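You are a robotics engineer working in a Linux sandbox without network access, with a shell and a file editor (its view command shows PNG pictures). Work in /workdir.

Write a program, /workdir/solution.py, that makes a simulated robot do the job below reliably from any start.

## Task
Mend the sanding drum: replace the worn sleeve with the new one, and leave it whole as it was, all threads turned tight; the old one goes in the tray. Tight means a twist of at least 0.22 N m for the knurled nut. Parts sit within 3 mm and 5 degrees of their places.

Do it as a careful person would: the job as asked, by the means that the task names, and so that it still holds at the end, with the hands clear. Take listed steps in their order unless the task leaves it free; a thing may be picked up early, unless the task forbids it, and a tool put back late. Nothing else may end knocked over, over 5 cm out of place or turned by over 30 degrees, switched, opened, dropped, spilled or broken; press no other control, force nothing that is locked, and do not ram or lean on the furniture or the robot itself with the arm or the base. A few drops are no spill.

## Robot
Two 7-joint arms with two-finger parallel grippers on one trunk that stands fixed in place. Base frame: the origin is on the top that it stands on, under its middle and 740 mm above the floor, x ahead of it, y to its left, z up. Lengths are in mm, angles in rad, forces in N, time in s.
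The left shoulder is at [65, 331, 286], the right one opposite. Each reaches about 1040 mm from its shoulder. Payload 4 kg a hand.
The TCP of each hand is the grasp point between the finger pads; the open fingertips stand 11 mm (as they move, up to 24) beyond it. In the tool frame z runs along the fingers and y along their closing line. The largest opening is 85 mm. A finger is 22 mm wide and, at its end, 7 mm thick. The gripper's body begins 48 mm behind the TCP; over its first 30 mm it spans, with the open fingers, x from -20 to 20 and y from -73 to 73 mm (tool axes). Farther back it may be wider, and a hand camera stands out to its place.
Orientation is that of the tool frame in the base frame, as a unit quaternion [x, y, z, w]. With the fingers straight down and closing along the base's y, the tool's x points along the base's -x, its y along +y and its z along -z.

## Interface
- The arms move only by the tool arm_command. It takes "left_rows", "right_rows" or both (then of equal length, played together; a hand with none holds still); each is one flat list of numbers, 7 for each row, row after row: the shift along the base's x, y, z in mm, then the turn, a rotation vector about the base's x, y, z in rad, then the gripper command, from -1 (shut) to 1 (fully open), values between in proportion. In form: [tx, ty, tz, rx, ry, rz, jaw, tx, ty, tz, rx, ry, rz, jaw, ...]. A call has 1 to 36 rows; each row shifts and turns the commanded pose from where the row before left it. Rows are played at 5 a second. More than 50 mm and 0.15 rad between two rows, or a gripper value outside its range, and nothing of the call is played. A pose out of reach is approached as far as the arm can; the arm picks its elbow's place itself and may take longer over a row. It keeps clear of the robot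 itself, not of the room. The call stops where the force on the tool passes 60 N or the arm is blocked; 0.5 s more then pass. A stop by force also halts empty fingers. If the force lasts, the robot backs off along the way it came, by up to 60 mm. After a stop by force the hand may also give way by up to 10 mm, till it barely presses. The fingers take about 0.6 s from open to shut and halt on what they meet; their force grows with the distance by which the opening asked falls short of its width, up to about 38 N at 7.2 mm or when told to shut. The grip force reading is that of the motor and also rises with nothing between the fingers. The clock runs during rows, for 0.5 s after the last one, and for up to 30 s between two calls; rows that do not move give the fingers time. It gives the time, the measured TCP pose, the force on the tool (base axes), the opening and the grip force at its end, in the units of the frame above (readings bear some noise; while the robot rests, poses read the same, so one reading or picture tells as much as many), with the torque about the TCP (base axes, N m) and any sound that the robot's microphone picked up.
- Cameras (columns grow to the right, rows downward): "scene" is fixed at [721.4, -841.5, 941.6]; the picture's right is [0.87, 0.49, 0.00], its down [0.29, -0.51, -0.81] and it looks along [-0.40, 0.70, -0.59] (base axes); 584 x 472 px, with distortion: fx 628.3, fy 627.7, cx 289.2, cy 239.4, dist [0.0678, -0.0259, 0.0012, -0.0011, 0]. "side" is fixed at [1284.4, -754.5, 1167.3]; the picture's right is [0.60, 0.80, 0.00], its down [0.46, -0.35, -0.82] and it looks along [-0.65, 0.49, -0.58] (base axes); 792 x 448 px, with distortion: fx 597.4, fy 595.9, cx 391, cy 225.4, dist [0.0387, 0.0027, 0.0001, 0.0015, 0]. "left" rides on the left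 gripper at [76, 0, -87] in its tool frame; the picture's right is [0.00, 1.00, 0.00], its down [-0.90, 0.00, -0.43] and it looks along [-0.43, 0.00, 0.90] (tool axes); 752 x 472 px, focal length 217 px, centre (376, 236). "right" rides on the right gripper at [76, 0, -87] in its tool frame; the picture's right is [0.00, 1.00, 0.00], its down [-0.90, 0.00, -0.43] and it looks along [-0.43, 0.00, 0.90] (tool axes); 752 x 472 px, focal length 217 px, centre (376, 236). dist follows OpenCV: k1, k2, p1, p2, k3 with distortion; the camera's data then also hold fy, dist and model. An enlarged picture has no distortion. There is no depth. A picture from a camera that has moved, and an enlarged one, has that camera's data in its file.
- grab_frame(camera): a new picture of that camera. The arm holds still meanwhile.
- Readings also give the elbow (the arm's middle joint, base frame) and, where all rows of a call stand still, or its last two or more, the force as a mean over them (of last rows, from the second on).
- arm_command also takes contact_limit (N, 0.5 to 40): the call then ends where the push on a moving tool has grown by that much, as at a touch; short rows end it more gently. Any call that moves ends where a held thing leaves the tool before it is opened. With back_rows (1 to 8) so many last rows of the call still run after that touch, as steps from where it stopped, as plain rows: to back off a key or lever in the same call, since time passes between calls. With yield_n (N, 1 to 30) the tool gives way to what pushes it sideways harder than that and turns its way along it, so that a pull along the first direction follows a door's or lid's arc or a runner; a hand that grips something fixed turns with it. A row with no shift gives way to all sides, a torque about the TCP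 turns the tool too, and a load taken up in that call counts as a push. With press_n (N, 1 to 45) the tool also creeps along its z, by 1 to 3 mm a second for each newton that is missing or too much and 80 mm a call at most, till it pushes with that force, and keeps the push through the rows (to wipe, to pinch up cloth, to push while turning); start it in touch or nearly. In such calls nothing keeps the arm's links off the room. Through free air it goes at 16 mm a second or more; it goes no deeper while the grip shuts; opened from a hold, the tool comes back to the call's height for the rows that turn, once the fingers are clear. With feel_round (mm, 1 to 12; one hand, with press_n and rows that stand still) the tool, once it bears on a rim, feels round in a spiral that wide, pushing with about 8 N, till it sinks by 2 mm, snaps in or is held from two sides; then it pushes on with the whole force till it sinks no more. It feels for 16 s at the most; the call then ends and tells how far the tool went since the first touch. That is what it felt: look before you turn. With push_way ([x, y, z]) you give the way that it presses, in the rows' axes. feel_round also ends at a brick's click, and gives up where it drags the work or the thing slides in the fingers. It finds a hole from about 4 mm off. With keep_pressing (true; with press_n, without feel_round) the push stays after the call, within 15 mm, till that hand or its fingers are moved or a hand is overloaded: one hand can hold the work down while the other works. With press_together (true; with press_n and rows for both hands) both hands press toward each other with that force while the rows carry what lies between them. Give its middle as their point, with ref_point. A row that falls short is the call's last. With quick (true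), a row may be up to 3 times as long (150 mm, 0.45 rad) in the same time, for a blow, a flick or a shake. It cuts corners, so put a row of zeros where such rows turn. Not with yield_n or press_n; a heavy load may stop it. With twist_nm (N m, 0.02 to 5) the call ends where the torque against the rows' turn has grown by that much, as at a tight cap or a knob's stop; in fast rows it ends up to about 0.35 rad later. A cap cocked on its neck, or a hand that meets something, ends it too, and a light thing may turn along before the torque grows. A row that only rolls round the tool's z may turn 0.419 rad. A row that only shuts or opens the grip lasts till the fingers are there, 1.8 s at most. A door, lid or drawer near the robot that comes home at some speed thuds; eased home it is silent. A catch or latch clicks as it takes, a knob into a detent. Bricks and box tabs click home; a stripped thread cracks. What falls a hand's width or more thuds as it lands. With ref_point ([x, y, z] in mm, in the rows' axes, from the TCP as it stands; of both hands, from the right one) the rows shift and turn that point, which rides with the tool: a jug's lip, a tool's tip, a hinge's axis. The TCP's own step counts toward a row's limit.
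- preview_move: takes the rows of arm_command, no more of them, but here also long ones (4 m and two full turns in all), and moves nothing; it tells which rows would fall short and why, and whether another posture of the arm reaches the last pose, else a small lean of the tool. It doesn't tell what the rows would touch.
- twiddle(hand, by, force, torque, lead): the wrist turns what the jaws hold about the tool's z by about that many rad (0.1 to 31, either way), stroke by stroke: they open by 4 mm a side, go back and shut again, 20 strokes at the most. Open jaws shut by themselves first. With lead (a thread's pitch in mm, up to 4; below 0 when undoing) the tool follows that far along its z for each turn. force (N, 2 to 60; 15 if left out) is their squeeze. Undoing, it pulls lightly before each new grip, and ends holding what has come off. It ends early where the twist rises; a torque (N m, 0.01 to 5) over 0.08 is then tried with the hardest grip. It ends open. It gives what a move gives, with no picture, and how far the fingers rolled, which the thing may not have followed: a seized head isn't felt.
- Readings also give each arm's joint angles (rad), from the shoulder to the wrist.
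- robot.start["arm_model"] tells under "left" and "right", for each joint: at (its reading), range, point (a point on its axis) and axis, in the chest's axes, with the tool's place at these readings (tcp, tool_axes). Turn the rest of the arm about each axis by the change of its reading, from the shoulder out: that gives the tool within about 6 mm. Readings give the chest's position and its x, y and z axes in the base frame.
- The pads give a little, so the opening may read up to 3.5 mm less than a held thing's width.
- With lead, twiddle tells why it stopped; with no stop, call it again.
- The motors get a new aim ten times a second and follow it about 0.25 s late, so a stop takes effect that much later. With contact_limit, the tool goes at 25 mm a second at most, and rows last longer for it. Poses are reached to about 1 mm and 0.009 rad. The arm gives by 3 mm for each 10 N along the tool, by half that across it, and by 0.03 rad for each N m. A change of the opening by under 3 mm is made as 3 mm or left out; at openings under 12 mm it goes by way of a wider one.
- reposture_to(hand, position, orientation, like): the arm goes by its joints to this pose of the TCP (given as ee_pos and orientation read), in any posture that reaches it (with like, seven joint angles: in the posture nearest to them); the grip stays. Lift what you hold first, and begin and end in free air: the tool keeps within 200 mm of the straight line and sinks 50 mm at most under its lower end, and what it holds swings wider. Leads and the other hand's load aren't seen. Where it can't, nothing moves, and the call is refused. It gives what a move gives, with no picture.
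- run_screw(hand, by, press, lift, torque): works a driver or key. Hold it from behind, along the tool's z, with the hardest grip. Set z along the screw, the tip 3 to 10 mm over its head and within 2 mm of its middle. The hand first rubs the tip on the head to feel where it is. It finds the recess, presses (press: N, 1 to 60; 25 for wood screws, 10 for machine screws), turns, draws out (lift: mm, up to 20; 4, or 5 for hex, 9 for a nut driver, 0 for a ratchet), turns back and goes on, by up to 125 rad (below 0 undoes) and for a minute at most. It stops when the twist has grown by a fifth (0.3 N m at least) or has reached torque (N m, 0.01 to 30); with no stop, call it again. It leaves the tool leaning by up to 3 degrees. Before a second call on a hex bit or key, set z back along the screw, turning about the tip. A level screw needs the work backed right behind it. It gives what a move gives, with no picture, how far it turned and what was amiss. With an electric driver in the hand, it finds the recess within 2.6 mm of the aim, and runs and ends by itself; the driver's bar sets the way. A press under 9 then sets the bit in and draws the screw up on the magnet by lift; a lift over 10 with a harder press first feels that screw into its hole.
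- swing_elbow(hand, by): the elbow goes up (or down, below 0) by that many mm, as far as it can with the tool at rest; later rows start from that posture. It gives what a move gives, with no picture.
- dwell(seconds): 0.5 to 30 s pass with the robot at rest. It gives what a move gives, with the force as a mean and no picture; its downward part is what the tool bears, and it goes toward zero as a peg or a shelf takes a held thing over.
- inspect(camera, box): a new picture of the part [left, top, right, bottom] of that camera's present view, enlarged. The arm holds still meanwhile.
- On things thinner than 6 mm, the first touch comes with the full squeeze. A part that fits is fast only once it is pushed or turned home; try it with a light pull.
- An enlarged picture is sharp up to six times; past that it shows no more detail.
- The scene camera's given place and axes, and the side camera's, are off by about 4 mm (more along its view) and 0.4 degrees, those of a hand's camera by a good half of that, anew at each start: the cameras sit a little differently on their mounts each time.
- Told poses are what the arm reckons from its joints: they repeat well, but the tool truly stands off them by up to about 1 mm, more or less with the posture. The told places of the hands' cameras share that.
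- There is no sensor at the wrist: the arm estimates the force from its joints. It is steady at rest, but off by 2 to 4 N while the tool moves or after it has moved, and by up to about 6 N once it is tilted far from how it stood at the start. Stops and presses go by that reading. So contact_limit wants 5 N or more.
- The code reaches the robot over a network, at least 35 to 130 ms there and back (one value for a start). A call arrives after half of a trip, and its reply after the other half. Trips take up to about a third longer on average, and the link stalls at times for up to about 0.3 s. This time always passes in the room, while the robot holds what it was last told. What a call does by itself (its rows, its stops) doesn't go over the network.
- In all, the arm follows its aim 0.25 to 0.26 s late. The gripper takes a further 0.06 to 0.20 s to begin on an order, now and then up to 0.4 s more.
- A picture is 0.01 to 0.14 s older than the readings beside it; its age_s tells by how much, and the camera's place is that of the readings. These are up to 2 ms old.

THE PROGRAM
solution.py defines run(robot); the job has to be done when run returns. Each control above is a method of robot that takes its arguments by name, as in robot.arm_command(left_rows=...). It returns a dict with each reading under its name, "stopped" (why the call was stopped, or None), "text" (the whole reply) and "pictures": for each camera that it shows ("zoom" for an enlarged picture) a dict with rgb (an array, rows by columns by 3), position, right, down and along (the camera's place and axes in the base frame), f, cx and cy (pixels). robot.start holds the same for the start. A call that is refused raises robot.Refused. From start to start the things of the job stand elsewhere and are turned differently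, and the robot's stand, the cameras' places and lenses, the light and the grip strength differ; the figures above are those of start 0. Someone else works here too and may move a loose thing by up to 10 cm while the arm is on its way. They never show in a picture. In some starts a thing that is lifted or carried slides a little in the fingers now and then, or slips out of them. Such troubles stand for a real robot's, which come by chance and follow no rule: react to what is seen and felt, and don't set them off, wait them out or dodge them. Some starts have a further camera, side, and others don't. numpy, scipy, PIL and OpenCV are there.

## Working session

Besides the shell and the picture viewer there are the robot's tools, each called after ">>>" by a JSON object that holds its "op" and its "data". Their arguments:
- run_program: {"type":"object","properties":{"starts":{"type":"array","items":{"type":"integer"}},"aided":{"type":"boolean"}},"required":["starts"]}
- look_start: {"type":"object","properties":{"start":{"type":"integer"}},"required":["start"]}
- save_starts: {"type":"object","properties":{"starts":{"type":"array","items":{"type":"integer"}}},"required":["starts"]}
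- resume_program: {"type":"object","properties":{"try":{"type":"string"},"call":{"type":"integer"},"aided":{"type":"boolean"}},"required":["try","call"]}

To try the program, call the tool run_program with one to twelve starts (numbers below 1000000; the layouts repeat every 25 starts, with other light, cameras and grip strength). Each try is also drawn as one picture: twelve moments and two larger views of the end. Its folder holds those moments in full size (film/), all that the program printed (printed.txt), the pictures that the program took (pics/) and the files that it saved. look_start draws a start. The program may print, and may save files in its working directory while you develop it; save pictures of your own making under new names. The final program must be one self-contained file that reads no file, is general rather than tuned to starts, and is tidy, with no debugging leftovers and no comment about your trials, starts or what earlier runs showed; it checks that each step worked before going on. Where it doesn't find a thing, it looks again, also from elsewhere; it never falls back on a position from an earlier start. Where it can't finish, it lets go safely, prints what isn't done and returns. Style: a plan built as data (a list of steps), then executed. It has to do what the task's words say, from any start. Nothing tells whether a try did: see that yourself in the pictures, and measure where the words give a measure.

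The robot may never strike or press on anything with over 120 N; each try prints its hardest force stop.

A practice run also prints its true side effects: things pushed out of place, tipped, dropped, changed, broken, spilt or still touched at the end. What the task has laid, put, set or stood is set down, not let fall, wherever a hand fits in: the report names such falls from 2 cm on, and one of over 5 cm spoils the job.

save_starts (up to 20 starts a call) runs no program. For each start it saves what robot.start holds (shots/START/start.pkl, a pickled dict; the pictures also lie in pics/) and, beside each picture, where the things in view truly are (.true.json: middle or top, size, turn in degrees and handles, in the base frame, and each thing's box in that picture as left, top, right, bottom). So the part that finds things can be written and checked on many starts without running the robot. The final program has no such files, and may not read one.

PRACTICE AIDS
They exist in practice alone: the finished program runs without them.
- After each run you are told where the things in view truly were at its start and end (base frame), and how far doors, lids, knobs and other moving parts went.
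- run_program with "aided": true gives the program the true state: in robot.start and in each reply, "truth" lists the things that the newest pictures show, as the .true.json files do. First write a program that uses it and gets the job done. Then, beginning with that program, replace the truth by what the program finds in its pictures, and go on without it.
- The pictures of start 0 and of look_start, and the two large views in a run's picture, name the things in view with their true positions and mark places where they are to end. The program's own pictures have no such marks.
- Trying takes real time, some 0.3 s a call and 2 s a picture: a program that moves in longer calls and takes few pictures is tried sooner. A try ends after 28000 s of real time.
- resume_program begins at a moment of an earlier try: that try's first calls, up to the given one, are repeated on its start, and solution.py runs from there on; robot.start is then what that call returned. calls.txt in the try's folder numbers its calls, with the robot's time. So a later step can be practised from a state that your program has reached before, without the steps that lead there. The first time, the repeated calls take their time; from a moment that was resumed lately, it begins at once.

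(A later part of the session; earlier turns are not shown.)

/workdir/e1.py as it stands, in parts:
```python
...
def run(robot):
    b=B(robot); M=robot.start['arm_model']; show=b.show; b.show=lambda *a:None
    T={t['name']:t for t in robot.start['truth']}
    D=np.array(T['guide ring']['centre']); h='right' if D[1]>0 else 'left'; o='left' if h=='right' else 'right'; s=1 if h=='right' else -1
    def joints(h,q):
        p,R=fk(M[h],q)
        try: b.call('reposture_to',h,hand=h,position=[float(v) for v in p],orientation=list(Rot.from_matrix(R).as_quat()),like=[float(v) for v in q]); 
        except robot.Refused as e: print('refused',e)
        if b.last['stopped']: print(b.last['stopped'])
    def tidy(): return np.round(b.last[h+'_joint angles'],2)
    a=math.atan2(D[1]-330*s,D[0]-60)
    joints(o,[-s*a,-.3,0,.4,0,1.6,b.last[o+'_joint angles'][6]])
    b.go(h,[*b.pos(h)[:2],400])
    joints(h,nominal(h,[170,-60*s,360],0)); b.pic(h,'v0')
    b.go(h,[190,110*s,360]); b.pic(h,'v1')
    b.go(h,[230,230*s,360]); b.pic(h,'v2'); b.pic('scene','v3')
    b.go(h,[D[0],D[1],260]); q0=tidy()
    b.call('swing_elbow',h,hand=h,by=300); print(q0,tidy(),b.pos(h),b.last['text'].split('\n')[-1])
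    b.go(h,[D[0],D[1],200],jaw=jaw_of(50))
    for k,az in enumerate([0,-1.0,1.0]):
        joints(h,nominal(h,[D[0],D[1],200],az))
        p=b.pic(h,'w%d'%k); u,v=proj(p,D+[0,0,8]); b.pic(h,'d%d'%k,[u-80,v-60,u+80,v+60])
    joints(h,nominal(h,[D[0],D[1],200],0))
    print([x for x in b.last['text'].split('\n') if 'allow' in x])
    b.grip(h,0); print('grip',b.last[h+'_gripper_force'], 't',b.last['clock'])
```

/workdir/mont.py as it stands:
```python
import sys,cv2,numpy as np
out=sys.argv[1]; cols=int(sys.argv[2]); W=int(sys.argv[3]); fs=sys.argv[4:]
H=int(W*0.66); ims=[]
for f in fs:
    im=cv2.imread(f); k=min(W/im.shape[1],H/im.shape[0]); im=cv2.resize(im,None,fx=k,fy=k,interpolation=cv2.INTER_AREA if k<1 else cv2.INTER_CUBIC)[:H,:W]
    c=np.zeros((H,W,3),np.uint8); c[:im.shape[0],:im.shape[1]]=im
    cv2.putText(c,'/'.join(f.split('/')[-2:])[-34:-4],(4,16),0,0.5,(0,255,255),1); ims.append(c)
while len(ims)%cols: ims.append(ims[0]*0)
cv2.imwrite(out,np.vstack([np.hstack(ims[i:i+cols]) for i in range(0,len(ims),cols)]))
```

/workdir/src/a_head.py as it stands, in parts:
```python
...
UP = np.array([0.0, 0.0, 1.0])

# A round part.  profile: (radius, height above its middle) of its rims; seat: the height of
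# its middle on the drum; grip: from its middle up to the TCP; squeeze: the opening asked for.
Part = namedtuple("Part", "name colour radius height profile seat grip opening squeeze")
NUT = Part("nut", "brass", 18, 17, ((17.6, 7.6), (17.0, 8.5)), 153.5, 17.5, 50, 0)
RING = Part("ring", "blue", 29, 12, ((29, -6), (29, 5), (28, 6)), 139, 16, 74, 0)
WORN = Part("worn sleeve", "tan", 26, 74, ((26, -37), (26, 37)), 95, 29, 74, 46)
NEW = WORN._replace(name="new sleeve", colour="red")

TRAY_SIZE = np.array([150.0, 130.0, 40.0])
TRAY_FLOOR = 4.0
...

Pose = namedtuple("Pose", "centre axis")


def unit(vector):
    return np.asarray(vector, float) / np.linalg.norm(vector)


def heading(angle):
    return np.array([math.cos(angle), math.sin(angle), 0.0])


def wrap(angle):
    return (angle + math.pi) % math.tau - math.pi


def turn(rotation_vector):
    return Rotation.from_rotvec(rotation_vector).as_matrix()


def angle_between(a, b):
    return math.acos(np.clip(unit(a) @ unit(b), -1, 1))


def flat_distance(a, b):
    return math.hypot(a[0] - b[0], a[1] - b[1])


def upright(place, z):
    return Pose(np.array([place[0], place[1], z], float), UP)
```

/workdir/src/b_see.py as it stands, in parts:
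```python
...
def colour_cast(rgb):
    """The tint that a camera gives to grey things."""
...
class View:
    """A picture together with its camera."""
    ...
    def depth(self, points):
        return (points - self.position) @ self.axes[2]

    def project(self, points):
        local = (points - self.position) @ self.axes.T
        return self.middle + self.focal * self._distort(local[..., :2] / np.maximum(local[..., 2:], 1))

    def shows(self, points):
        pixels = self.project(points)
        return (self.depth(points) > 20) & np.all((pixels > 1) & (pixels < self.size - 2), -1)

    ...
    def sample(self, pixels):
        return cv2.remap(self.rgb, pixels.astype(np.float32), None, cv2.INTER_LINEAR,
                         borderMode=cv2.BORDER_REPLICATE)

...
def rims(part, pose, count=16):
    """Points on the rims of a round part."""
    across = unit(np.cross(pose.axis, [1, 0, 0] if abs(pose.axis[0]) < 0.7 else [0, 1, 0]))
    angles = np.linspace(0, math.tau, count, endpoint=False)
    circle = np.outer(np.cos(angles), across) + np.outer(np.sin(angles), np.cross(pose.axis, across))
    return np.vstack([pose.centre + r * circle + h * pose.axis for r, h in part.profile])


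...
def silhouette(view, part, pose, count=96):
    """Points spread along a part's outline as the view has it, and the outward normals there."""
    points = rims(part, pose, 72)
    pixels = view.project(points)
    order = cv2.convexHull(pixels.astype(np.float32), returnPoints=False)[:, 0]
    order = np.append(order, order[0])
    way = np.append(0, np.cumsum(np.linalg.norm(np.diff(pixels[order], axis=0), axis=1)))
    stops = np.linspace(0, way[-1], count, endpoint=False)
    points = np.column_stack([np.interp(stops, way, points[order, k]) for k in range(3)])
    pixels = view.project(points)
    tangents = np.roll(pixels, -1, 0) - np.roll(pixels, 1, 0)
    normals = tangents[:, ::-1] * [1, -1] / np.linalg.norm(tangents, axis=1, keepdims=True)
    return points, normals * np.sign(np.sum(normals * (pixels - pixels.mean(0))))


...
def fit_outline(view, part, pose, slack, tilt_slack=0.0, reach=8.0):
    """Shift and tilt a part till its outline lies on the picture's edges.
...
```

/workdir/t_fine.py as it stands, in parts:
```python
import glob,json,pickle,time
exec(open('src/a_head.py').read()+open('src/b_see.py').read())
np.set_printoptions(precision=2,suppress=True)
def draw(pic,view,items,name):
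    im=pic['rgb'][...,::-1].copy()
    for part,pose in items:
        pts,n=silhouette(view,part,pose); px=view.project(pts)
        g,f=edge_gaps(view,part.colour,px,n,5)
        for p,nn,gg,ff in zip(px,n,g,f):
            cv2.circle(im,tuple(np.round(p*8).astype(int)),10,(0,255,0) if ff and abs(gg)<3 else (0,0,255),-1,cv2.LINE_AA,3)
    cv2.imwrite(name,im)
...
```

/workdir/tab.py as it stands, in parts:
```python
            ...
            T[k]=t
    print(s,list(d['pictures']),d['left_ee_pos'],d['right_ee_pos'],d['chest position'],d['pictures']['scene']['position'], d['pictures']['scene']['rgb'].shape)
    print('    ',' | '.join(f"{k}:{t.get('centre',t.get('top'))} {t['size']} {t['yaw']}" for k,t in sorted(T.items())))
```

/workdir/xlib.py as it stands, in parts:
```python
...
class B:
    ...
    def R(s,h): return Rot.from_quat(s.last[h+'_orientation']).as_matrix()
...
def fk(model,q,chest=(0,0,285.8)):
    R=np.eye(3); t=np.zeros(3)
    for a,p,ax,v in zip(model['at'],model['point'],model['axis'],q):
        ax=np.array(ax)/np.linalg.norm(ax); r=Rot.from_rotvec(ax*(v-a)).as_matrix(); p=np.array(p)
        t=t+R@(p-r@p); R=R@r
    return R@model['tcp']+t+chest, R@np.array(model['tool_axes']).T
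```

View /workdir/v/a.png

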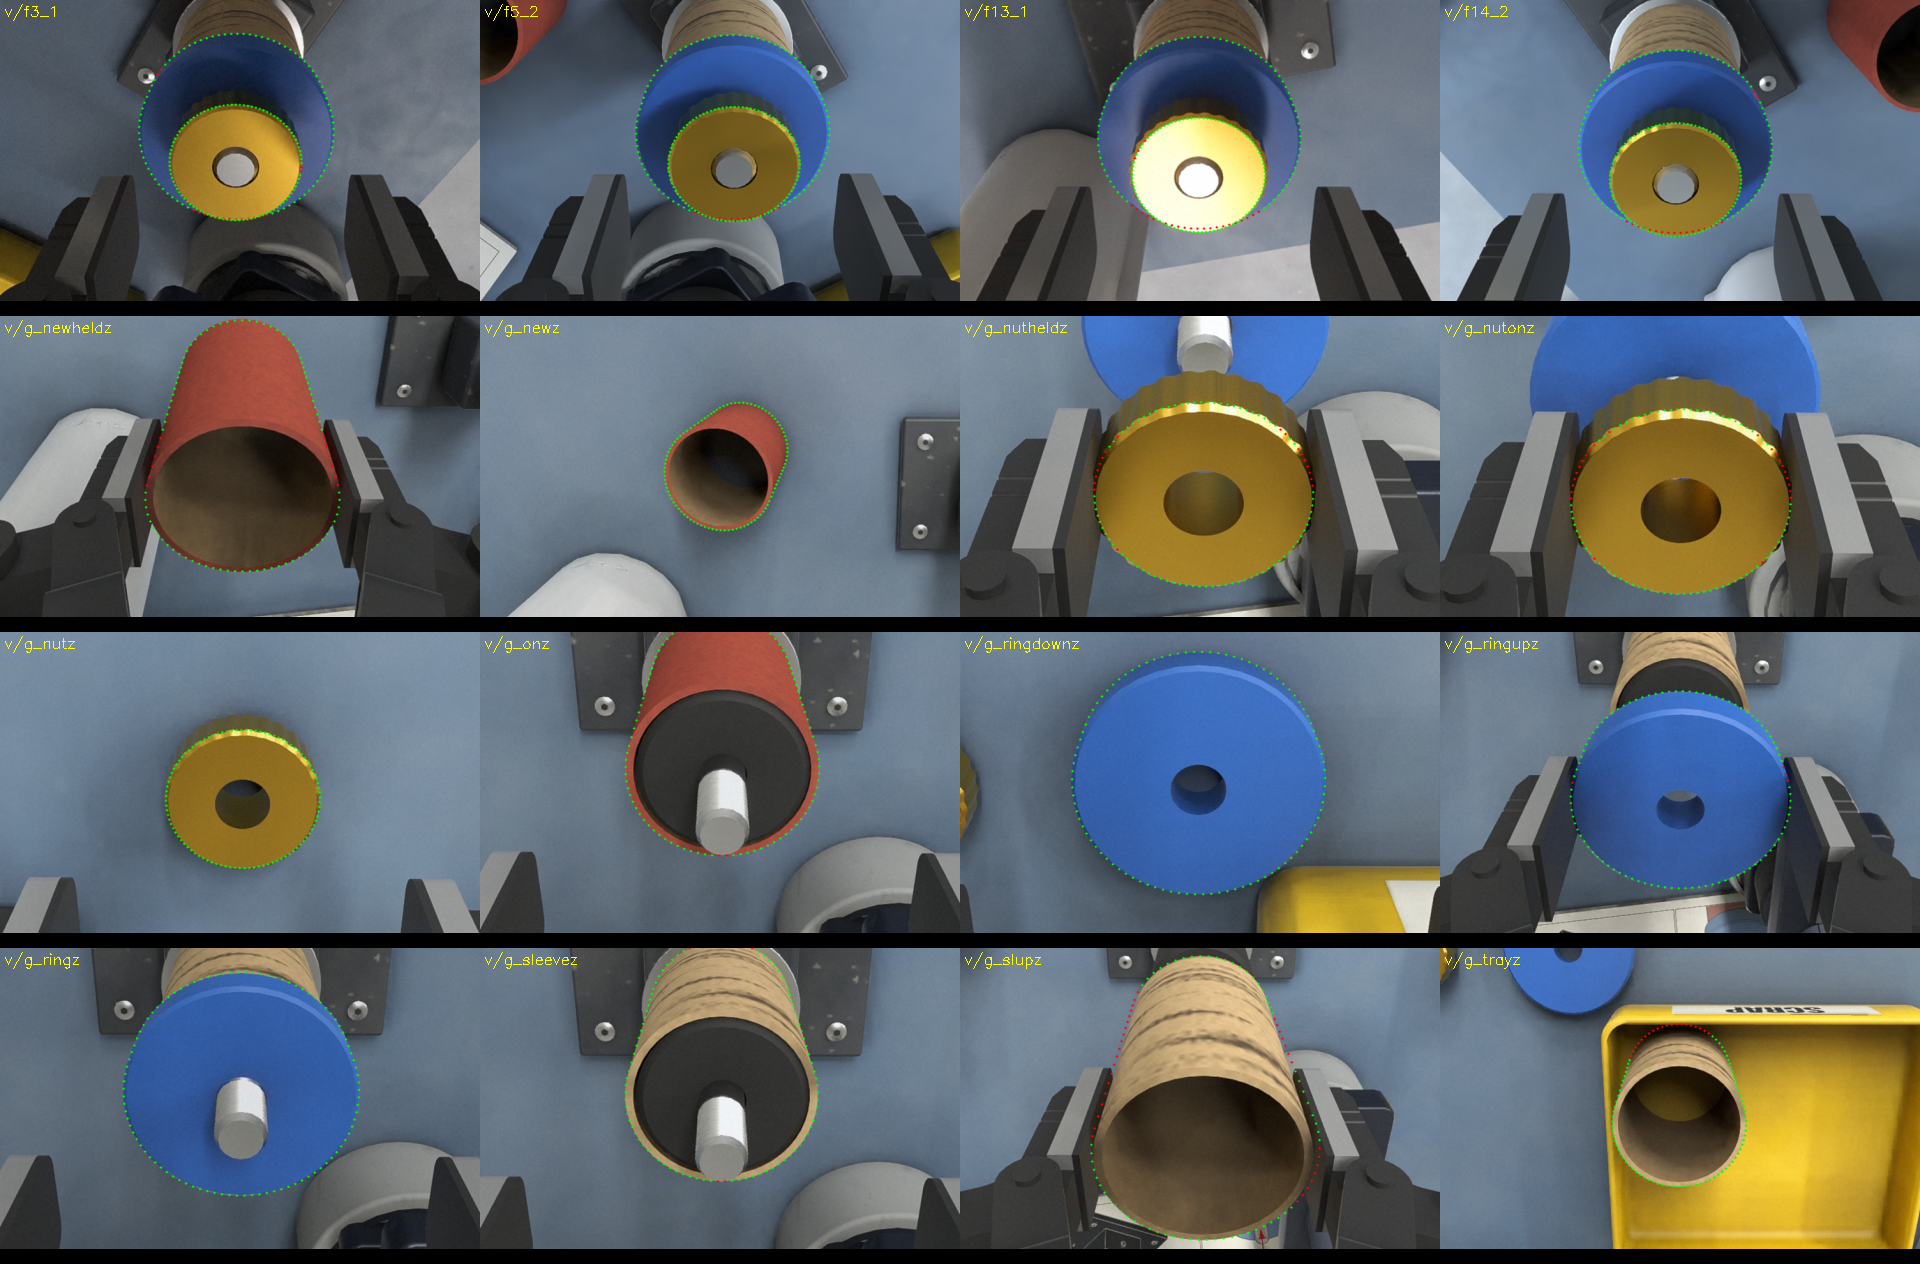

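```bash
cd /workdir && python - <<'E'
s=open('src/b_see.py').read()
s=s.replace('''    return points, normals * np.sign(np.sum(normals * (pixels - pixels.mean(0))))''','''    outward = np.sign(np.sum(normals * (pixels - pixels.mean(0))))
    return points, normals * (-outward if part is NUT_BORE else outward)''')
open('src/b_see.py','w').write(s)
s=open('src/a_head.py').read()
s=s.replace('''NEW = WORN._replace''','''NUT_BORE = NUT._replace(name="nut's bore", profile=((6.5, 8.5),))
NEW = WORN._replace''')
open('src/a_head.py','w').write(s)
E
cat > t_fine2.py <<'E'
exec(open('t_fine.py').read().split('for s in (1,3')[0])
for rb in (6.4,6.5,6.6):
  NUT_BORE=NUT_BORE._replace(profile=((rb,8.5),)); E=[]
  for s in (1,3,5,7,13,14):
    cast=colour_cast(pickle.load(open(f'runs/017_start{s}/v0.pkl','rb'))['pic']['rgb'])
    for k in range(3):
        d=pickle.load(open(f'runs/017_start{s}/d{k}.pkl','rb')); v=View(d['pic'],cast)
        T={t['name']:t for t in pickle.load(open(f'runs/017_start{s}/w{k}.pkl','rb'))['truth']}; D=np.array(T['guide ring']['centre'])
        r,sr=fit_outline(v,RING,upright(D+[3,-3,0],139),(10,10,4))
        n,sn=fit_outline(v,NUT,upright(D+[3,-3,0],153.5),(10,10,4))
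        b,sb=fit_outline(v,NUT_BORE,n,(10,10,10),reach=1.5)
        h='right' if D[1]>0 else 'left'; R=Rotation.from_quat(d['state'][h+'_orientation']).as_matrix()
        E.append([*(R.T@(n.centre-r.centre-14.5*UP)),*(R.T@(b.centre-r.centre-14.5*UP)),sb])
        draw(d['pic'],v,[(NUT_BORE,b)],f'v/f{s}_{k}.png')
  print(rb,np.mean(E,0),np.std(E,0))
NUT_BORE=NUT_BORE._replace(profile=((6.5,8.5),))
cast=colour_cast(pickle.load(open('shots/0/start.pkl','rb'))['pictures']['right']['rgb'])
def load(f,name):
    d=pickle.load(open(f'runs/{f}.pkl','rb')); v=View(d['pic'],cast)
    T={t['name']:t for t in d['truth'] or pickle.load(open(f'runs/{f[:-1]}.pkl','rb'))['truth']}
    return d,v,np.array(T[name]['centre'],float)
for f in ('011_start0/nutheldz','011_start0/nutonz','010_start0/nutheldz','008_start0/nutz'):
    d,v,C=load(f,'knurled nut')
    n,sh=fit_outline(v,NUT,Pose(C,UP),(10,10,10)); 
    for ts in (0,.15):
        b,sb=fit_outline(v,NUT_BORE,n,(10,10,10),ts,reach=1.5); print(f,n.centre-C,b.centre-C,b.axis[:2]*57.3,sb)
for r,hh in ((25.5,37),(25.6,37),(25.5,36.5),(25.7,37)):
  print(r,hh)
  for f,part,name,held in [('009_start0/newheldz',NEW,'new sleeve',1),('009_start0/newz',NEW,'new sleeve',0),('009_start0/onz',NEW,'new sleeve',0),('008_start0/sleevez',WORN,'worn sleeve',0)]:
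    d,v,C=load(f,name); p,sh=fit_outline(v,part._replace(profile=((r,-hh),(r,hh))),Pose(C,UP),(10,10,10),.15); print('  ',f,p.centre-C,p.axis[:2]*57.3,round(sh,2))
E
python t_fine2.py
```

```text
6.4 [ 0.89  0.03 -1.1  -1.26  0.01  2.43  0.87] [1.03 0.09 1.43 1.05 0.14 1.82 0.1 ]
6.5 [ 0.89  0.03 -1.1  -2.21  0.03  4.04  0.87] [1.03 0.09 1.43 0.89 0.12 1.55 0.09]
6.6 [ 0.89  0.03 -1.1  -3.36  0.02  5.98  0.87] [1.03 0.09 1.43 0.84 0.11 1.45 0.09]
011_start0/nutheldz [-1.58 -0.15 -2.8 ] [-4.26 -0.09 -6.03] [0. 0.] 1.0
011_start0/nutheldz [-1.58 -0.15 -2.8 ] [-4.37 -0.26 -6.13] [0.16 1.24] 1.0
011_start0/nutonz [-0.9   0.28 -2.28] [-3.84  0.2  -5.82] [0. 0.] 0.8958333333333334
011_start0/nutonz [-0.9   0.28 -2.28] [-4.06  0.2  -6.03] [ 0.37 -0.03] 0.8958333333333334
010_start0/nutheldz [0. 0. 0.] [0. 0. 0.] [0. 0.] 0.0
010_start0/nutheldz [0. 0. 0.] [0. 0. 0.] [0. 0.] 0.0
008_start0/nutz [-0.8   0.06 -2.65] [-3.97  0.11 -8.53] [0. 0.] 1.0
008_start0/nutz [-0.8   0.06 -2.65] [-3.8   0.07 -8.29] [-0.35  0.29] 1.0
25.5 37
   009_start0/newheldz [-3.67 -0.41 -4.29] [-1.21  0.54] 0.89
   009_start0/newz [-2.07 -0.12 -3.15] [-0.    0.07] 1.0
   009_start0/onz [-2.12 -0.12 -3.07] [0.05 0.19] 0.83
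   008_start0/sleevez [-1.94 -0.33 -3.1 ] [0.04 0.23] 0.86
25.6 37
   009_start0/newheldz [-3.97 -0.42 -4.61] [-1.29  0.56] 0.89
   009_start0/newz [-2.33  0.11 -4.26] [-0.04  0.11] 1.0
   009_start0/onz [-2.42 -0.12 -3.7 ] [0.01 0.19] 0.83
   008_start0/sleevez [-2.24 -0.33 -3.73] [-0.01  0.23] 0.86
25.5 36.5
   009_start0/newheldz [-3.63 -0.42 -3.76] [-1.46  0.59] 0.89
   009_start0/newz [-2.04 -0.15 -2.78] [-0.14  0.21] 1.0
   009_start0/onz [-2.09 -0.12 -2.61] [-0.1   0.19] 0.83
   008_start0/sleevez [-1.89 -0.32 -2.62] [-0.14  0.23] 0.86
25.7 37
   009_start0/newheldz [-4.26 -0.43 -4.94] [-1.35  0.57] 0.89
   009_start0/newz [-2.58  0.33 -5.34] [-0.07  0.14] 1.0
   009_start0/onz [-2.71 -0.13 -4.32] [-0.03  0.19] 0.83
   008_start0/sleevez [-2.53 -0.33 -4.35] [-0.06  0.23] 0.86
```

```bash
cd /workdir; sed -n '/^def run/,$p' runs/005_start0/solution.py; echo; grep -h -A1 twiddle runs/01[1-6]_start0/printed.txt | cut -c1-330 | head -50; for r in 013 014 015; do echo == $r; sed -n '/^def run/,$p' runs/${r}_start0/solution.py; done; tail -12 runs/014_start0/calls.txt | cut -c1-200
```

```text
def run(robot):
    b=B(robot); h='right'
    b.go(h,[300,40,330],daz=-math.pi)
    b.go(h,[150,80,200],jaw=jaw_of(50))
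    b.call('dwell',h,seconds=1)
    for d in [[0,0,0],[0,0,0],[.5,0,0],[.5,0,0],[.5,0,0],[-.5,0,0],[-.5,0,0],[-.5,0,0],[0,.5,0],[0,.5,0],[0,-.5,0],[0,-.5,0],[0,0,-.5],[0,0,-.5]]:
        b.rel(h,d,tag=str(d))
    b.go(h,[150,80,171],step=15)
    b.go(h,[150,80,171],step=15)
    b.call('twiddle',h,hand=h,by=-6.28,force=25,lead=-1.5)
    def look(n):
        p=b.pic(h,n); u,v=proj(p,[150,80,160]); b.pic(h,n+'z',[u-100,v-70,u+100,v+70])
    look('t1')
    b.call('twiddle',h,hand=h,by=-6.28,force=15,lead=-1.5)
    look('t2')
    b.call('twiddle',h,hand=h,by=-31,force=15,lead=-1.5)
    look('t3')

== 013
def run(robot):
    b=B(robot); h='right'; b.jaw[h]=-1
    show=b.show; b.show=lambda *a:None
    b.grip(h,48)
    b.call('reposture_to',h,hand=h,position=[150,80,210],orientation=list(Rot.from_matrix(down(0)).as_quat()),like=[1.35,.4,0,1.7,0,1,-1.3])
    b.go(h,daz=math.pi*.75,rstep=.4); show(h,'roll')
    b.go(h,[150,80,174.5]); show(h,'down')
    for i in range(4):
        b.grip(h,0); show(h,'grip')
        r=b.go(h,daz=-math.pi,rstep=.3,tag='turn',twist_nm=0.15)
        show(h,'turn'); b.pic(h,'s')
        if r['stopped']: break
        b.grip(h,46)
        b.go(h,daz=math.pi,rstep=.4,tag='back');show(h,'back')
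        b.rel(h,[0,0,-.875])
    b.grip(h,46)
    b.go(h,daz=2.2-b.az(h),rstep=.4,tag='back');show(h,'back')
    b.grip(h,0); show(h,'grip')
    for i in range(16):
        b.go(h,daz=-0.08,still=2)
        l=b.last; print(i,round(math.degrees(b.az(h)),1),l[h+'_ft_torque'][2],l[h+'_contact_force'][2],[x for x in l['text'].split('\n') if 'sound' in x or 'hear' in x]); b.pic(h,'s',None)
== 014
def run(robot):
    b=B(robot); h='right'; b.jaw[h]=-1
    show=b.show; b.show=lambda *a:None
    b.grip(h,48)
    def joints(h,q):
        p,R=fk(M0[h],q)
        try: b.call('reposture_to',h,hand=h,position=[float(v) for v in p],orientation=list(Rot.from_matrix(R).as_quat()),like=q); show(h,'joints')
        except robot.Refused as e: print('refused',e)
    joints('left',[1.2,-.3,0,.4,0,1.6,2.4])
    b.call('reposture_to',h,hand=h,position=[150,80,210],orientation=list(Rot.from_matrix(down(0)).as_quat()),like=[1.35,.4,0,1.7,0,1,-1.3])
    for d in [45,45,45,-45,-45,-45,-45,45,45]:
        b.go(h,daz=math.radians(d),rstep=.4); print(round(math.degrees(b.az(h))),b.last[h+'_joint angles'],b.last[h+'_elbow'],b.pos(h))
    b.go(h,[150,80,174.5]); show(h,'down')
    def tz(): return b.last[h+'_ft_torque'][2]
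    for i in range(40):
        b.grip(h,0,still=3); t0=tz()
        r=b.go(h,daz=-math.pi/2 if i<5 else -.25,rstep=.3,tag='turn',still=3); t1=tz(); txt=[x for x in b.last['text'].split('\n') if not x.startswith(('left','right','chest','clock'))]
        a=b.az(h)
        b.grip(h,46,still=3); t2=tz()
        print(i,round(math.degrees(a)),'T',t0,t1,t2,'d',round(t1-t2,2),b.pos(h),txt); b.pic(h,'s')
        if b.az(h)<-.3: b.go(h,b.pos(h)+[0,0,-.44],daz=.8-b.az(h),rstep=.14,tag='back')
        if t1-t2>.6 or txt: break
== 015
def run(robot):
    b=B(robot); h='right'; b.jaw[h]=jaw_of(46)
    show=b.show; b.show=lambda *a:None
    b.pic(h,'s')
    b.go(h,daz=.9-b.az(h),rstep=.14,tag='back')
    b.grip(h,0); show(h,'grip')
    for tw in [.2,.2,.2,.3,.3,.4,.5,.7,1.0,1.5]:
        a=b.az(h)
        r=b.go(h,daz=-.6,rstep=.02,twist_nm=tw); print(tw,round(math.degrees(a-b.az(h)),1),b.last[h+'_ft_torque'][2],b.last[h+'_width'],[x[:90] for x in b.last['text'].split('\n') if not x.startswith(('left','right','chest','clock'))]); b.pic(h,'s')
501 791.2 s arm_command
502 792.9 s arm_command
503 793.0 s grab_frame
504 794.7 s arm_command
505 796.2 s arm_command
506 797.8 s arm_command
507 798.0 s grab_frame
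508 799.6 s arm_command
509 801.2 s arm_command
510 803.0 s arm_command
511 803.1 s grab_frame
512 805.6 s arm_command
```

```bash
cd /workdir; ls runs/017_start1/film runs/016_start0/film | head -40; python mont.py v/a.png 3 640 runs/004_start0/scenez.png runs/004_start0/sidez.png runs/008_start0/sls.png runs/008_start0/ringups.png runs/017_start3/v3.png runs/017_start13/v3.png
```

```text
runs/016_start0/film:
00_636s.png
01_636s.png
02_678s.png
03_678s.png
04_678s.png
05_718s.png
06_718s.png
07_757s.png
08_757s.png
09_757s.png
10_760s.png
11_760s.png

runs/017_start1/film:
00_0s.png
01_5s.png
02_5s.png
03_16s.png
04_20s.png
05_20s.png
06_28s.png
07_28s.png
08_35s.png
09_41s.png
10_41s.png
11_41s.png
```

View /workdir/v/a.png

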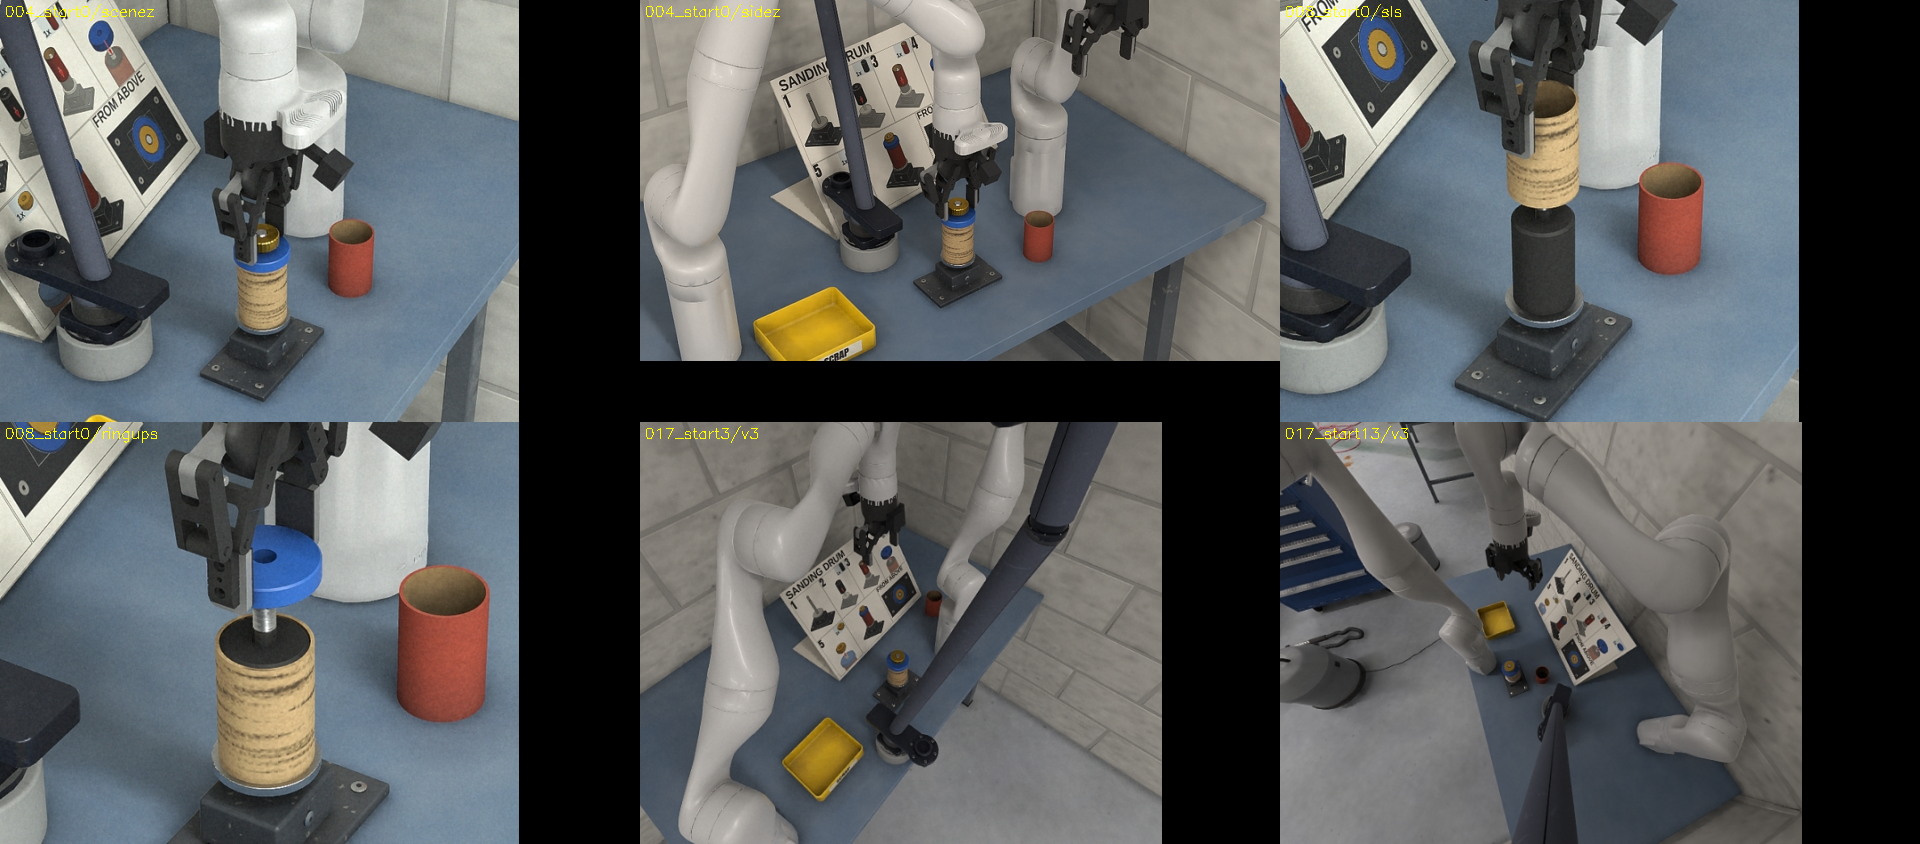

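```bash
cd /workdir && python - <<'E'
s=open('src/a_head.py').read()
s=s.replace('''# A round part.  profile: (radius, height above its middle) of its rims; seat: the height of
# its middle on the drum; grip: from its middle up to the TCP; squeeze: the opening asked for.
Part = namedtuple("Part", "name colour radius height profile seat grip opening squeeze")
NUT = Part("nut", "brass", 18, 17, ((17.6, 7.6), (17.0, 8.5)), 153.5, 17.5, 50, 0)
RING = Part("ring", "blue", 29, 12, ((29, -6), (29, 5), (28, 6)), 139, 16, 74, 0)
WORN = Part("worn sleeve", "tan", 26, 74, ((26, -37), (26, 37)), 95, 29, 74, 46)
NUT_BORE = NUT._replace(name="nut's bore", profile=((6.5, 8.5),))
NEW = WORN._replace(name="new sleeve", colour="red")
''','''# A round part.  profile: (radius, height above its middle) of the rims that make its outline;
# seat: the height of its middle on the drum; grip: from its middle up to the TCP;
# opening and squeeze: the openings asked for to go round it and to hold it.
Part = namedtuple("Part", "name colour radius height profile seat grip opening squeeze")
NUT = Part("nut", "brass", 18, 17, ((17.7, 7.6), (17.1, 8.5)), 153.5, 17.5, 50, 0)
NUT_BORE = NUT._replace(name="nut's bore", profile=((6.33, 8.5),))
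RING = Part("ring", "blue", 29, 12, ((29, -6), (29, 5), (28, 6)), 139, 17, 74, 0)
WORN = Part("worn sleeve", "tan", 26, 74, ((25.6, -37), (25.6, 37)), 95, 29, 74, 45)
NEW = WORN._replace(name="new sleeve", colour="red")

CORE_TOP = 133.0
STUD_TOP = 163.0
THREAD_START = 164.0  # the nut's middle where its thread first takes
PITCH = 1.75
TIGHT = 0.42  # N m: well over the 0.22 asked for, to cover the error of the arm's estimate
''')
s=s.replace('''Pose = namedtuple("Pose", "centre axis")
''','''Pose = namedtuple("Pose", "centre axis")  # of a thing, in the base frame or in the tool's
Tool = namedtuple("Tool", "point frame")  # the TCP, and the tool's axes as columns


class Setback(Exception):
    """Something didn't work; a fresh look and another attempt may mend it."""
''')
s=s.replace('''def flat_distance''','''def align(a, b):
    """The least rotation that takes the direction a to b."""
    normal = np.cross(a, b)
    return turn(normal / max(np.linalg.norm(normal), 1e-9) * angle_between(a, b))


def flat_distance''')
open('src/a_head.py','w').write(s)
E
cat > src/c_move.py <<'E'


# ---------------------------------------------------------------- moving

UPPER_ARM, FOREARM, WRIST_TO_TCP = 420.8, 314.4, 309.5
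FINGERS_DOWN = np.diag([1.0, -1.0, -1.0])

Posture = namedtuple("Posture", "joints elbow wrist")


def looking_down(point, yaw):
    """The fingers straight down, the hand's camera on the side that yaw points to."""
    return Tool(np.array(point, float), turn(UP * yaw) @ FINGERS_DOWN)


def shifted(tool, shift):
    return Tool(tool.point + shift, tool.frame)


def at_height(tool, z):
    return shifted(tool, UP * (z - tool.point[2]))


def yaw_of(tool):
    return math.atan2(tool.frame[0, 1], -tool.frame[1, 1])


def planned_hold(part, lean=0.0):
    """A part's pose in the tool frame when the wrist leans this far toward the camera."""
    axis = (turn([0, lean, 0]) @ FINGERS_DOWN).T @ UP
    return Pose(-part.grip * axis, axis)


def held_pose(tool, hold):
    return Pose(tool.point + tool.frame @ hold.centre, tool.frame @ hold.axis)


def tool_for(hold, pose, yaw):
    """The tool pose that has a part so held at this pose, turned by yaw about the part's axis."""
    frame = align(UP, pose.axis) @ turn(UP * yaw) @ align(FINGERS_DOWN @ hold.axis, UP) @ FINGERS_DOWN
    return Tool(pose.centre - frame @ hold.centre, frame)


class Hand:
    """One arm with its gripper and its camera."""

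    def __init__(self, robot, name, readings):
        self.robot, self.name, self.readings = robot, name, readings
        self.sign = 1 if name == "right" else -1
        base = robot.start["arm_model"][name]["point"][0]
        self.shoulder = np.array([base[0], base[1], 0.0]) + robot.start["chest position"]
        self.opening = 85.0
        self.camera_shift = np.zeros(3)
        self.cast = None

    def read(self, what):
        return np.array(self.readings[f"{self.name}_{what}"], float)

    @property
    def tool(self):
        return Tool(self.read("ee_pos"), Rotation.from_quat(self.read("orientation")).as_matrix())

    def call(self, control, **arguments):
        try:
            reply = getattr(self.robot, control)(**arguments)
        except self.robot.Refused as refusal:
            raise Setback(f"{control} was refused: {refusal}") from refusal
        self.readings.update(reply)
        return reply

    def posture(self, tool):
        """The posture with the elbow on top that reaches a tool pose, or None."""
        wrist = tool.point - WRIST_TO_TCP * tool.frame[:, 2]
        span = wrist - self.shoulder
        length = np.linalg.norm(span)
        if not 256 < length < 722 or math.hypot(*span[:2]) < 120:
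            return None
        swing = math.atan2(span[1], span[0])
        bend = math.acos((length ** 2 - UPPER_ARM ** 2 - FOREARM ** 2) / (2 * UPPER_ARM * FOREARM))
        tip = math.acos(span[2] / length) - math.atan2(FOREARM * math.sin(bend),
                                                       UPPER_ARM + FOREARM * math.cos(bend))
        local = (turn(UP * swing) @ turn([0, tip + bend, 0])).T @ tool.frame
        twist, nod = math.atan2(local[1, 2], local[0, 2]), math.acos(np.clip(local[2, 2], -1, 1))
        roll = wrap(math.pi - math.atan2(local[2, 1], -local[2, 0]))
        if abs(swing) > 2.9 or abs(twist) > 1.6 or not 0.15 < nod < 1.95 or abs(roll) > 2.9:
            return None
        joints = [self.sign * swing, tip, 0.0, bend, -self.sign * twist, nod, self.sign * roll]
        elbow = self.shoulder + UPPER_ARM * (math.sin(tip) * heading(swing) + math.cos(tip) * UP)
        return Posture(joints, elbow, wrist)

    def play(self, steps, **options):
        """Play rows of a shift and a turn.  Gives whether a touch or a twist ended them."""
        rows = [float(value) for step in steps for value in (*step, self.opening / 42.5 - 1)]
        stopped = self.call("arm_command", **{f"{self.name}_rows": rows}, **options)["stopped"]
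        if stopped and ("left the tool" in stopped or not options):
            raise Setback(f"the {self.name} arm stopped: {stopped}")
        return bool(stopped)

    def error(self, goal):
        tool = self.tool
        return np.append(goal.point - tool.point,
                         Rotation.from_matrix(goal.frame @ tool.frame.T).as_rotvec())

    def glide(self, goal, step=25.0, **options):
        """Go to a tool pose in a straight line."""
        way = self.error(goal)
        count = math.ceil(max(np.linalg.norm(way[:3]) / step, np.linalg.norm(way[3:]) / 0.14, 0.1))
        count = min(count, 36)
        stopped = self.play([way / count] * count, **options)
        if not stopped and np.linalg.norm(self.error(goal)[:3]) > 8:
            raise Setback(f"the {self.name} arm fell short of its aim")
        return stopped

    def settle(self, goal, within=0.45):
        """Glide to a tool pose and trim off what the joints' friction leaves over."""
        for _ in range(4):
            error = self.error(goal)
            if np.linalg.norm(error[:3]) < within and np.linalg.norm(error[3:]) < 0.006:
                break
            self.glide(goal)

    def lower(self, z, limit=7.0, step=4.0):
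        """Go straight down to a height, unless something is touched first.  Gives whether it was."""
        return self.glide(at_height(self.tool, z), step, contact_limit=limit)

    def roll(self, angle):
        """Turn about the tool's own axis; above 0 is anticlockwise, seen from above."""
        count = math.ceil(abs(angle) / 0.4)
        self.play([np.append(np.zeros(3), -self.tool.frame[:, 2] * angle / count)] * count)

    def set_opening(self, opening):
        if opening != self.opening:
            self.opening = opening
            self.play([np.zeros(6)])

    def repose(self, goal, joints):
        """Go to a tool pose by the joints, into the posture nearest to the given one."""
        reply = self.call("reposture_to", hand=self.name, position=goal.point.tolist(),
                          orientation=Rotation.from_matrix(goal.frame).as_quat().tolist(),
                          like=[float(angle) for angle in joints])
        if reply["stopped"]:
            raise Setback(f"the {self.name} arm stopped: {reply['stopped']}")

    def stand_by(self, work):
        """Stand the arm upright, leaning away from the work."""
        swing = math.atan2(work[1] - self.shoulder[1], work[0] - self.shoulder[0])
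        joints = [self.sign * swing, -0.3, 0.0, 0.4, 0.0, 1.6, self.read("joint angles")[6]]
        model = self.robot.start["arm_model"][self.name]
        frame, shift = np.eye(3), np.zeros(3)
        for at, point, axis, angle in zip(model["at"], model["point"], model["axis"], joints):
            joint = turn(unit(axis) * (angle - at))
            shift = shift + frame @ (point - joint @ point)
            frame = frame @ joint
        point = frame @ model["tcp"] + shift + self.robot.start["chest position"]
        self.repose(Tool(point, frame @ np.array(model["tool_axes"]).T), joints)

    def view(self, picture):
        if self.cast is None:
            self.cast = colour_cast(picture["rgb"])
        return View(picture, self.cast, self.tool.frame @ self.camera_shift)

    def look(self):
        return self.view(self.call("grab_frame", camera=self.name)["pictures"][self.name])

    def look_closely(self, part, pose, border=14):
        """An enlarged view of a part's place."""
        wide = self.robot.start["pictures"][self.name]
        tool, start = self.tool, self.robot.start
        start_frame = Rotation.from_quat(start[f"{self.name}_orientation"]).as_matrix()
        points = (rims(part, pose) - tool.point) @ tool.frame @ start_frame.T + start[f"{self.name}_ee_pos"]
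        camera = View(wide, np.ones(3))
        pixels = camera.project(points)
        margin = border * camera.focal[0] / max(camera.depth(points).mean(), 50)
        box = np.clip([pixels.min(0) - margin, pixels.max(0) + margin], 0, camera.size)
        if np.min(box[1] - box[0]) < 10:
            raise Setback(f"the {part.name} is out of sight")
        reply = self.call("inspect", camera=self.name, box=[int(v) for v in box.ravel()])
        return self.view(reply["pictures"]["zoom"])
E
cat > src/d_room.py <<'E'


# ---------------------------------------------------------------- the room to move in

# The robot's own mast, as capsules: two ends and a radius.
MAST = [((0, 0, 0), (0, 0, 25), 52), ((-100, 15, 88), (55, 15, 88), 19),
        ((-100, -15, 88), (55, -15, 88), 19), ((0, 0, 100), (-155, 0, 735), 19)]

CELL = 10.0
GRID_CORNER = np.array([-500.0, -900.0])
GRID = np.stack(np.meshgrid(np.arange(135) * CELL + GRID_CORNER[0],
                            np.arange(181) * CELL + GRID_CORNER[1], [0.0], indexing="ij"), -1)[:, :, 0]


def hand_spheres(opening):
    """The gripper, its cameras and the wrist as spheres in the tool frame: x, y, z, radius."""
    half = opening / 2
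    finger = [(0, half + 4, 8, 11), (0, half + 8, -12, 14), (0, half + 12, -35, 17),
              (0, half + 8, -58, 22), (50, 24, -155, 28)]
    middle = [(0, 0, -72, 25), (82, 0, -92, 25), (50, 0, -105, 16), (-32, 0, -125, 32)]
    middle += [(0, 0, z, 46) for z in (-115, -160, -210, -260, -310)]
    return np.array(middle + finger + [(x, -y, z, r) for x, y, z, r in finger], float)


def capsule_gaps(spheres, capsules):
    """For each sphere, the gap to the nearest capsule."""
    starts, ends, radii = (np.array(column, float) for column in zip(*capsules))
    spans = ends - starts
    offsets = spheres[:, None, :3] - starts
    along = np.clip(np.sum(offsets * spans, -1) / np.maximum(np.sum(spans * spans, -1), 1e-9), 0, 1)
    gaps = np.linalg.norm(offsets - along[..., None] * spans, axis=-1) - radii
    return gaps.min(1) - spheres[:, 3]


def distance_from(mask):
    """For each cell of the grid, how far the nearest cell of the mask is."""
    return cv2.distanceTransform((~mask).astype(np.uint8), cv2.DIST_L2, 5) * CELL


def at_cells(layer, points):
    cells = np.round((np.asarray(points)[..., :2] - GRID_CORNER) / CELL).astype(int)
    cells = np.clip(cells, 0, np.array(layer.shape) - 1)
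    return layer[cells[..., 0], cells[..., 1]]


class Bench:
    """Where the bench top is bare, and where something unknown stands on it or beyond it."""

    def __init__(self, views, drum, known):
        """known: capsules of the things whose places are known."""
        from_drum = np.linalg.norm(GRID[..., :2] - drum[:2], axis=-1)
        votes = np.zeros(GRID.shape[:2])
        for view in views:
            shown = view.shows(GRID)
            rgb = cv2.medianBlur(view.sample(view.project(GRID)), 3) + 0.01
            tone = np.log(rgb[..., [2, 1]] / rgb[..., :1])
            light = np.log(rgb.sum(-1))
            near = shown & (from_drum > 80) & (from_drum < 220) & (tone[..., 0] > 0.15)
            if near.sum() > 30:
                own_tone, own_light = np.median(tone[near], 0), np.median(light[near])
                votes += (shown & (np.linalg.norm(tone - own_tone, axis=-1) < 0.45 * np.linalg.norm(own_tone))
                          & (np.abs(light - own_light + 0.15) < 0.65))
        bare = cv2.morphologyEx((votes >= 1).astype(np.uint8), cv2.MORPH_OPEN, np.ones((3, 3), np.uint8))
        count, labels = cv2.connectedComponents(bare)
        bare = np.isin(labels, [k for k in range(1, count) if np.sum((labels == k) & (from_drum < 200)) > 30])
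        if bare.sum() < 100:
            raise Setback("the bench top was not recognised")
        top = np.zeros(bare.shape, np.uint8)
        cv2.fillConvexPoly(top, cv2.convexHull(np.argwhere(bare)[:, ::-1].astype(np.int32)), 1)
        feet = np.column_stack([GRID.reshape(-1, 3) + 20 * UP, np.zeros(bare.size)])
        explained = capsule_gaps(feet, known).reshape(bare.shape) < 45
        unknown = ((top > 0) & ~bare & ~explained).astype(np.uint8)
        unknown = cv2.morphologyEx(unknown, cv2.MORPH_OPEN, np.ones((7, 7), np.uint8)) > 0
        self.top = top > 0
        self.bare_around = distance_from(~bare)
        self.to_edge = distance_from(~self.top)
        self.to_unknown = distance_from(unknown) - distance_from(~unknown)
        self.to_walls = 90 + self.to_edge - distance_from(self.top)

    def gaps(self, spheres):
        """For each sphere, the gap to unknown things, which are taken to be steep and 280 mm high."""
        beside = at_cells(self.to_unknown, spheres) + 0.15 * spheres[:, 2]
        gaps = np.minimum(np.maximum(beside, spheres[:, 2] - 280), at_cells(self.to_walls, spheres))
        return gaps - spheres[:, 3]


def crowding(gap):
    """The cost of passing something with this gap."""
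    return (max(0.0, 35 - gap) / 12) ** 2 + 2 * max(0.0, 6 - gap)
E
cat > t_bench.py <<'E'
import glob,json,pickle,time
exec(''.join(open(f'src/{n}.py').read() for n in ('a_head','b_see','c_move','d_room')))
def truth(s):
    T={}
    for f in glob.glob(f'shots/{s}/pics/*.true.json'):
        for t in json.load(open(f))['things']: T[t['name']]=t
    return T
def render(b):
    im=np.zeros((*b.top.shape,3),np.uint8); im[b.top]=(70,70,70); im[b.bare_around>0]=(150,110,70); im[b.bare_around>55]=(100,200,100); im[b.to_unknown<0]=(0,0,255)
    return cv2.resize(im[::-1,::-1],None,fx=3.5,fy=3.5,interpolation=cv2.INTER_NEAREST)
if __name__=='__main__':
  for s in (1,3,5,7,13,14):
    P=[pickle.load(open(f'runs/017_start{s}/{k}.pkl','rb'))['pic'] for k in ('v0','v1','v2')]
    T=truth(s); D=np.array(T['guide ring']['centre']); N=np.array(T['new sleeve']['centre']); Y=np.array(T['tray'].get('top',T['tray'].get('centre')))
    known=MAST+[((60,y,0),(60,y,280),48) for y in (-330,330)]+[(D*[1,1,0],D*[1,1,0],70),(N,N,30),(Y,Y,80)]
    V=[View(p,colour_cast(P[0]['rgb'])) for p in P]
    t=time.time(); b=Bench(V,D,known); print(time.time()-t)
    top=V[1].sample(V[1].project(GRID))[::-1,::-1,::-1]*255*V[1].shows(GRID)[::-1,::-1,None]
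    cv2.imwrite(f'v/b{s}.png',render(b)); cv2.imwrite(f'v/t{s}.png',cv2.resize(top,None,fx=3.5,fy=3.5))
E
python t_bench.py; python mont.py v/a.png 4 480 v/b1.png v/t1.png v/b3.png v/t3.png v/b5.png v/t5.png v/b7.png v/t7.png v/b13.png v/t13.png v/b14.png v/t14.png
```

```text
0.04273176193237305
0.023735523223876953
0.02334284782409668
0.024808645248413086
0.024986982345581055
0.02378225326538086[ WARN:0@0.491] global loadsave.cpp:1063 imwrite_ Unsupported depth image for selected encoder is fallbacked to CV_8U.
```

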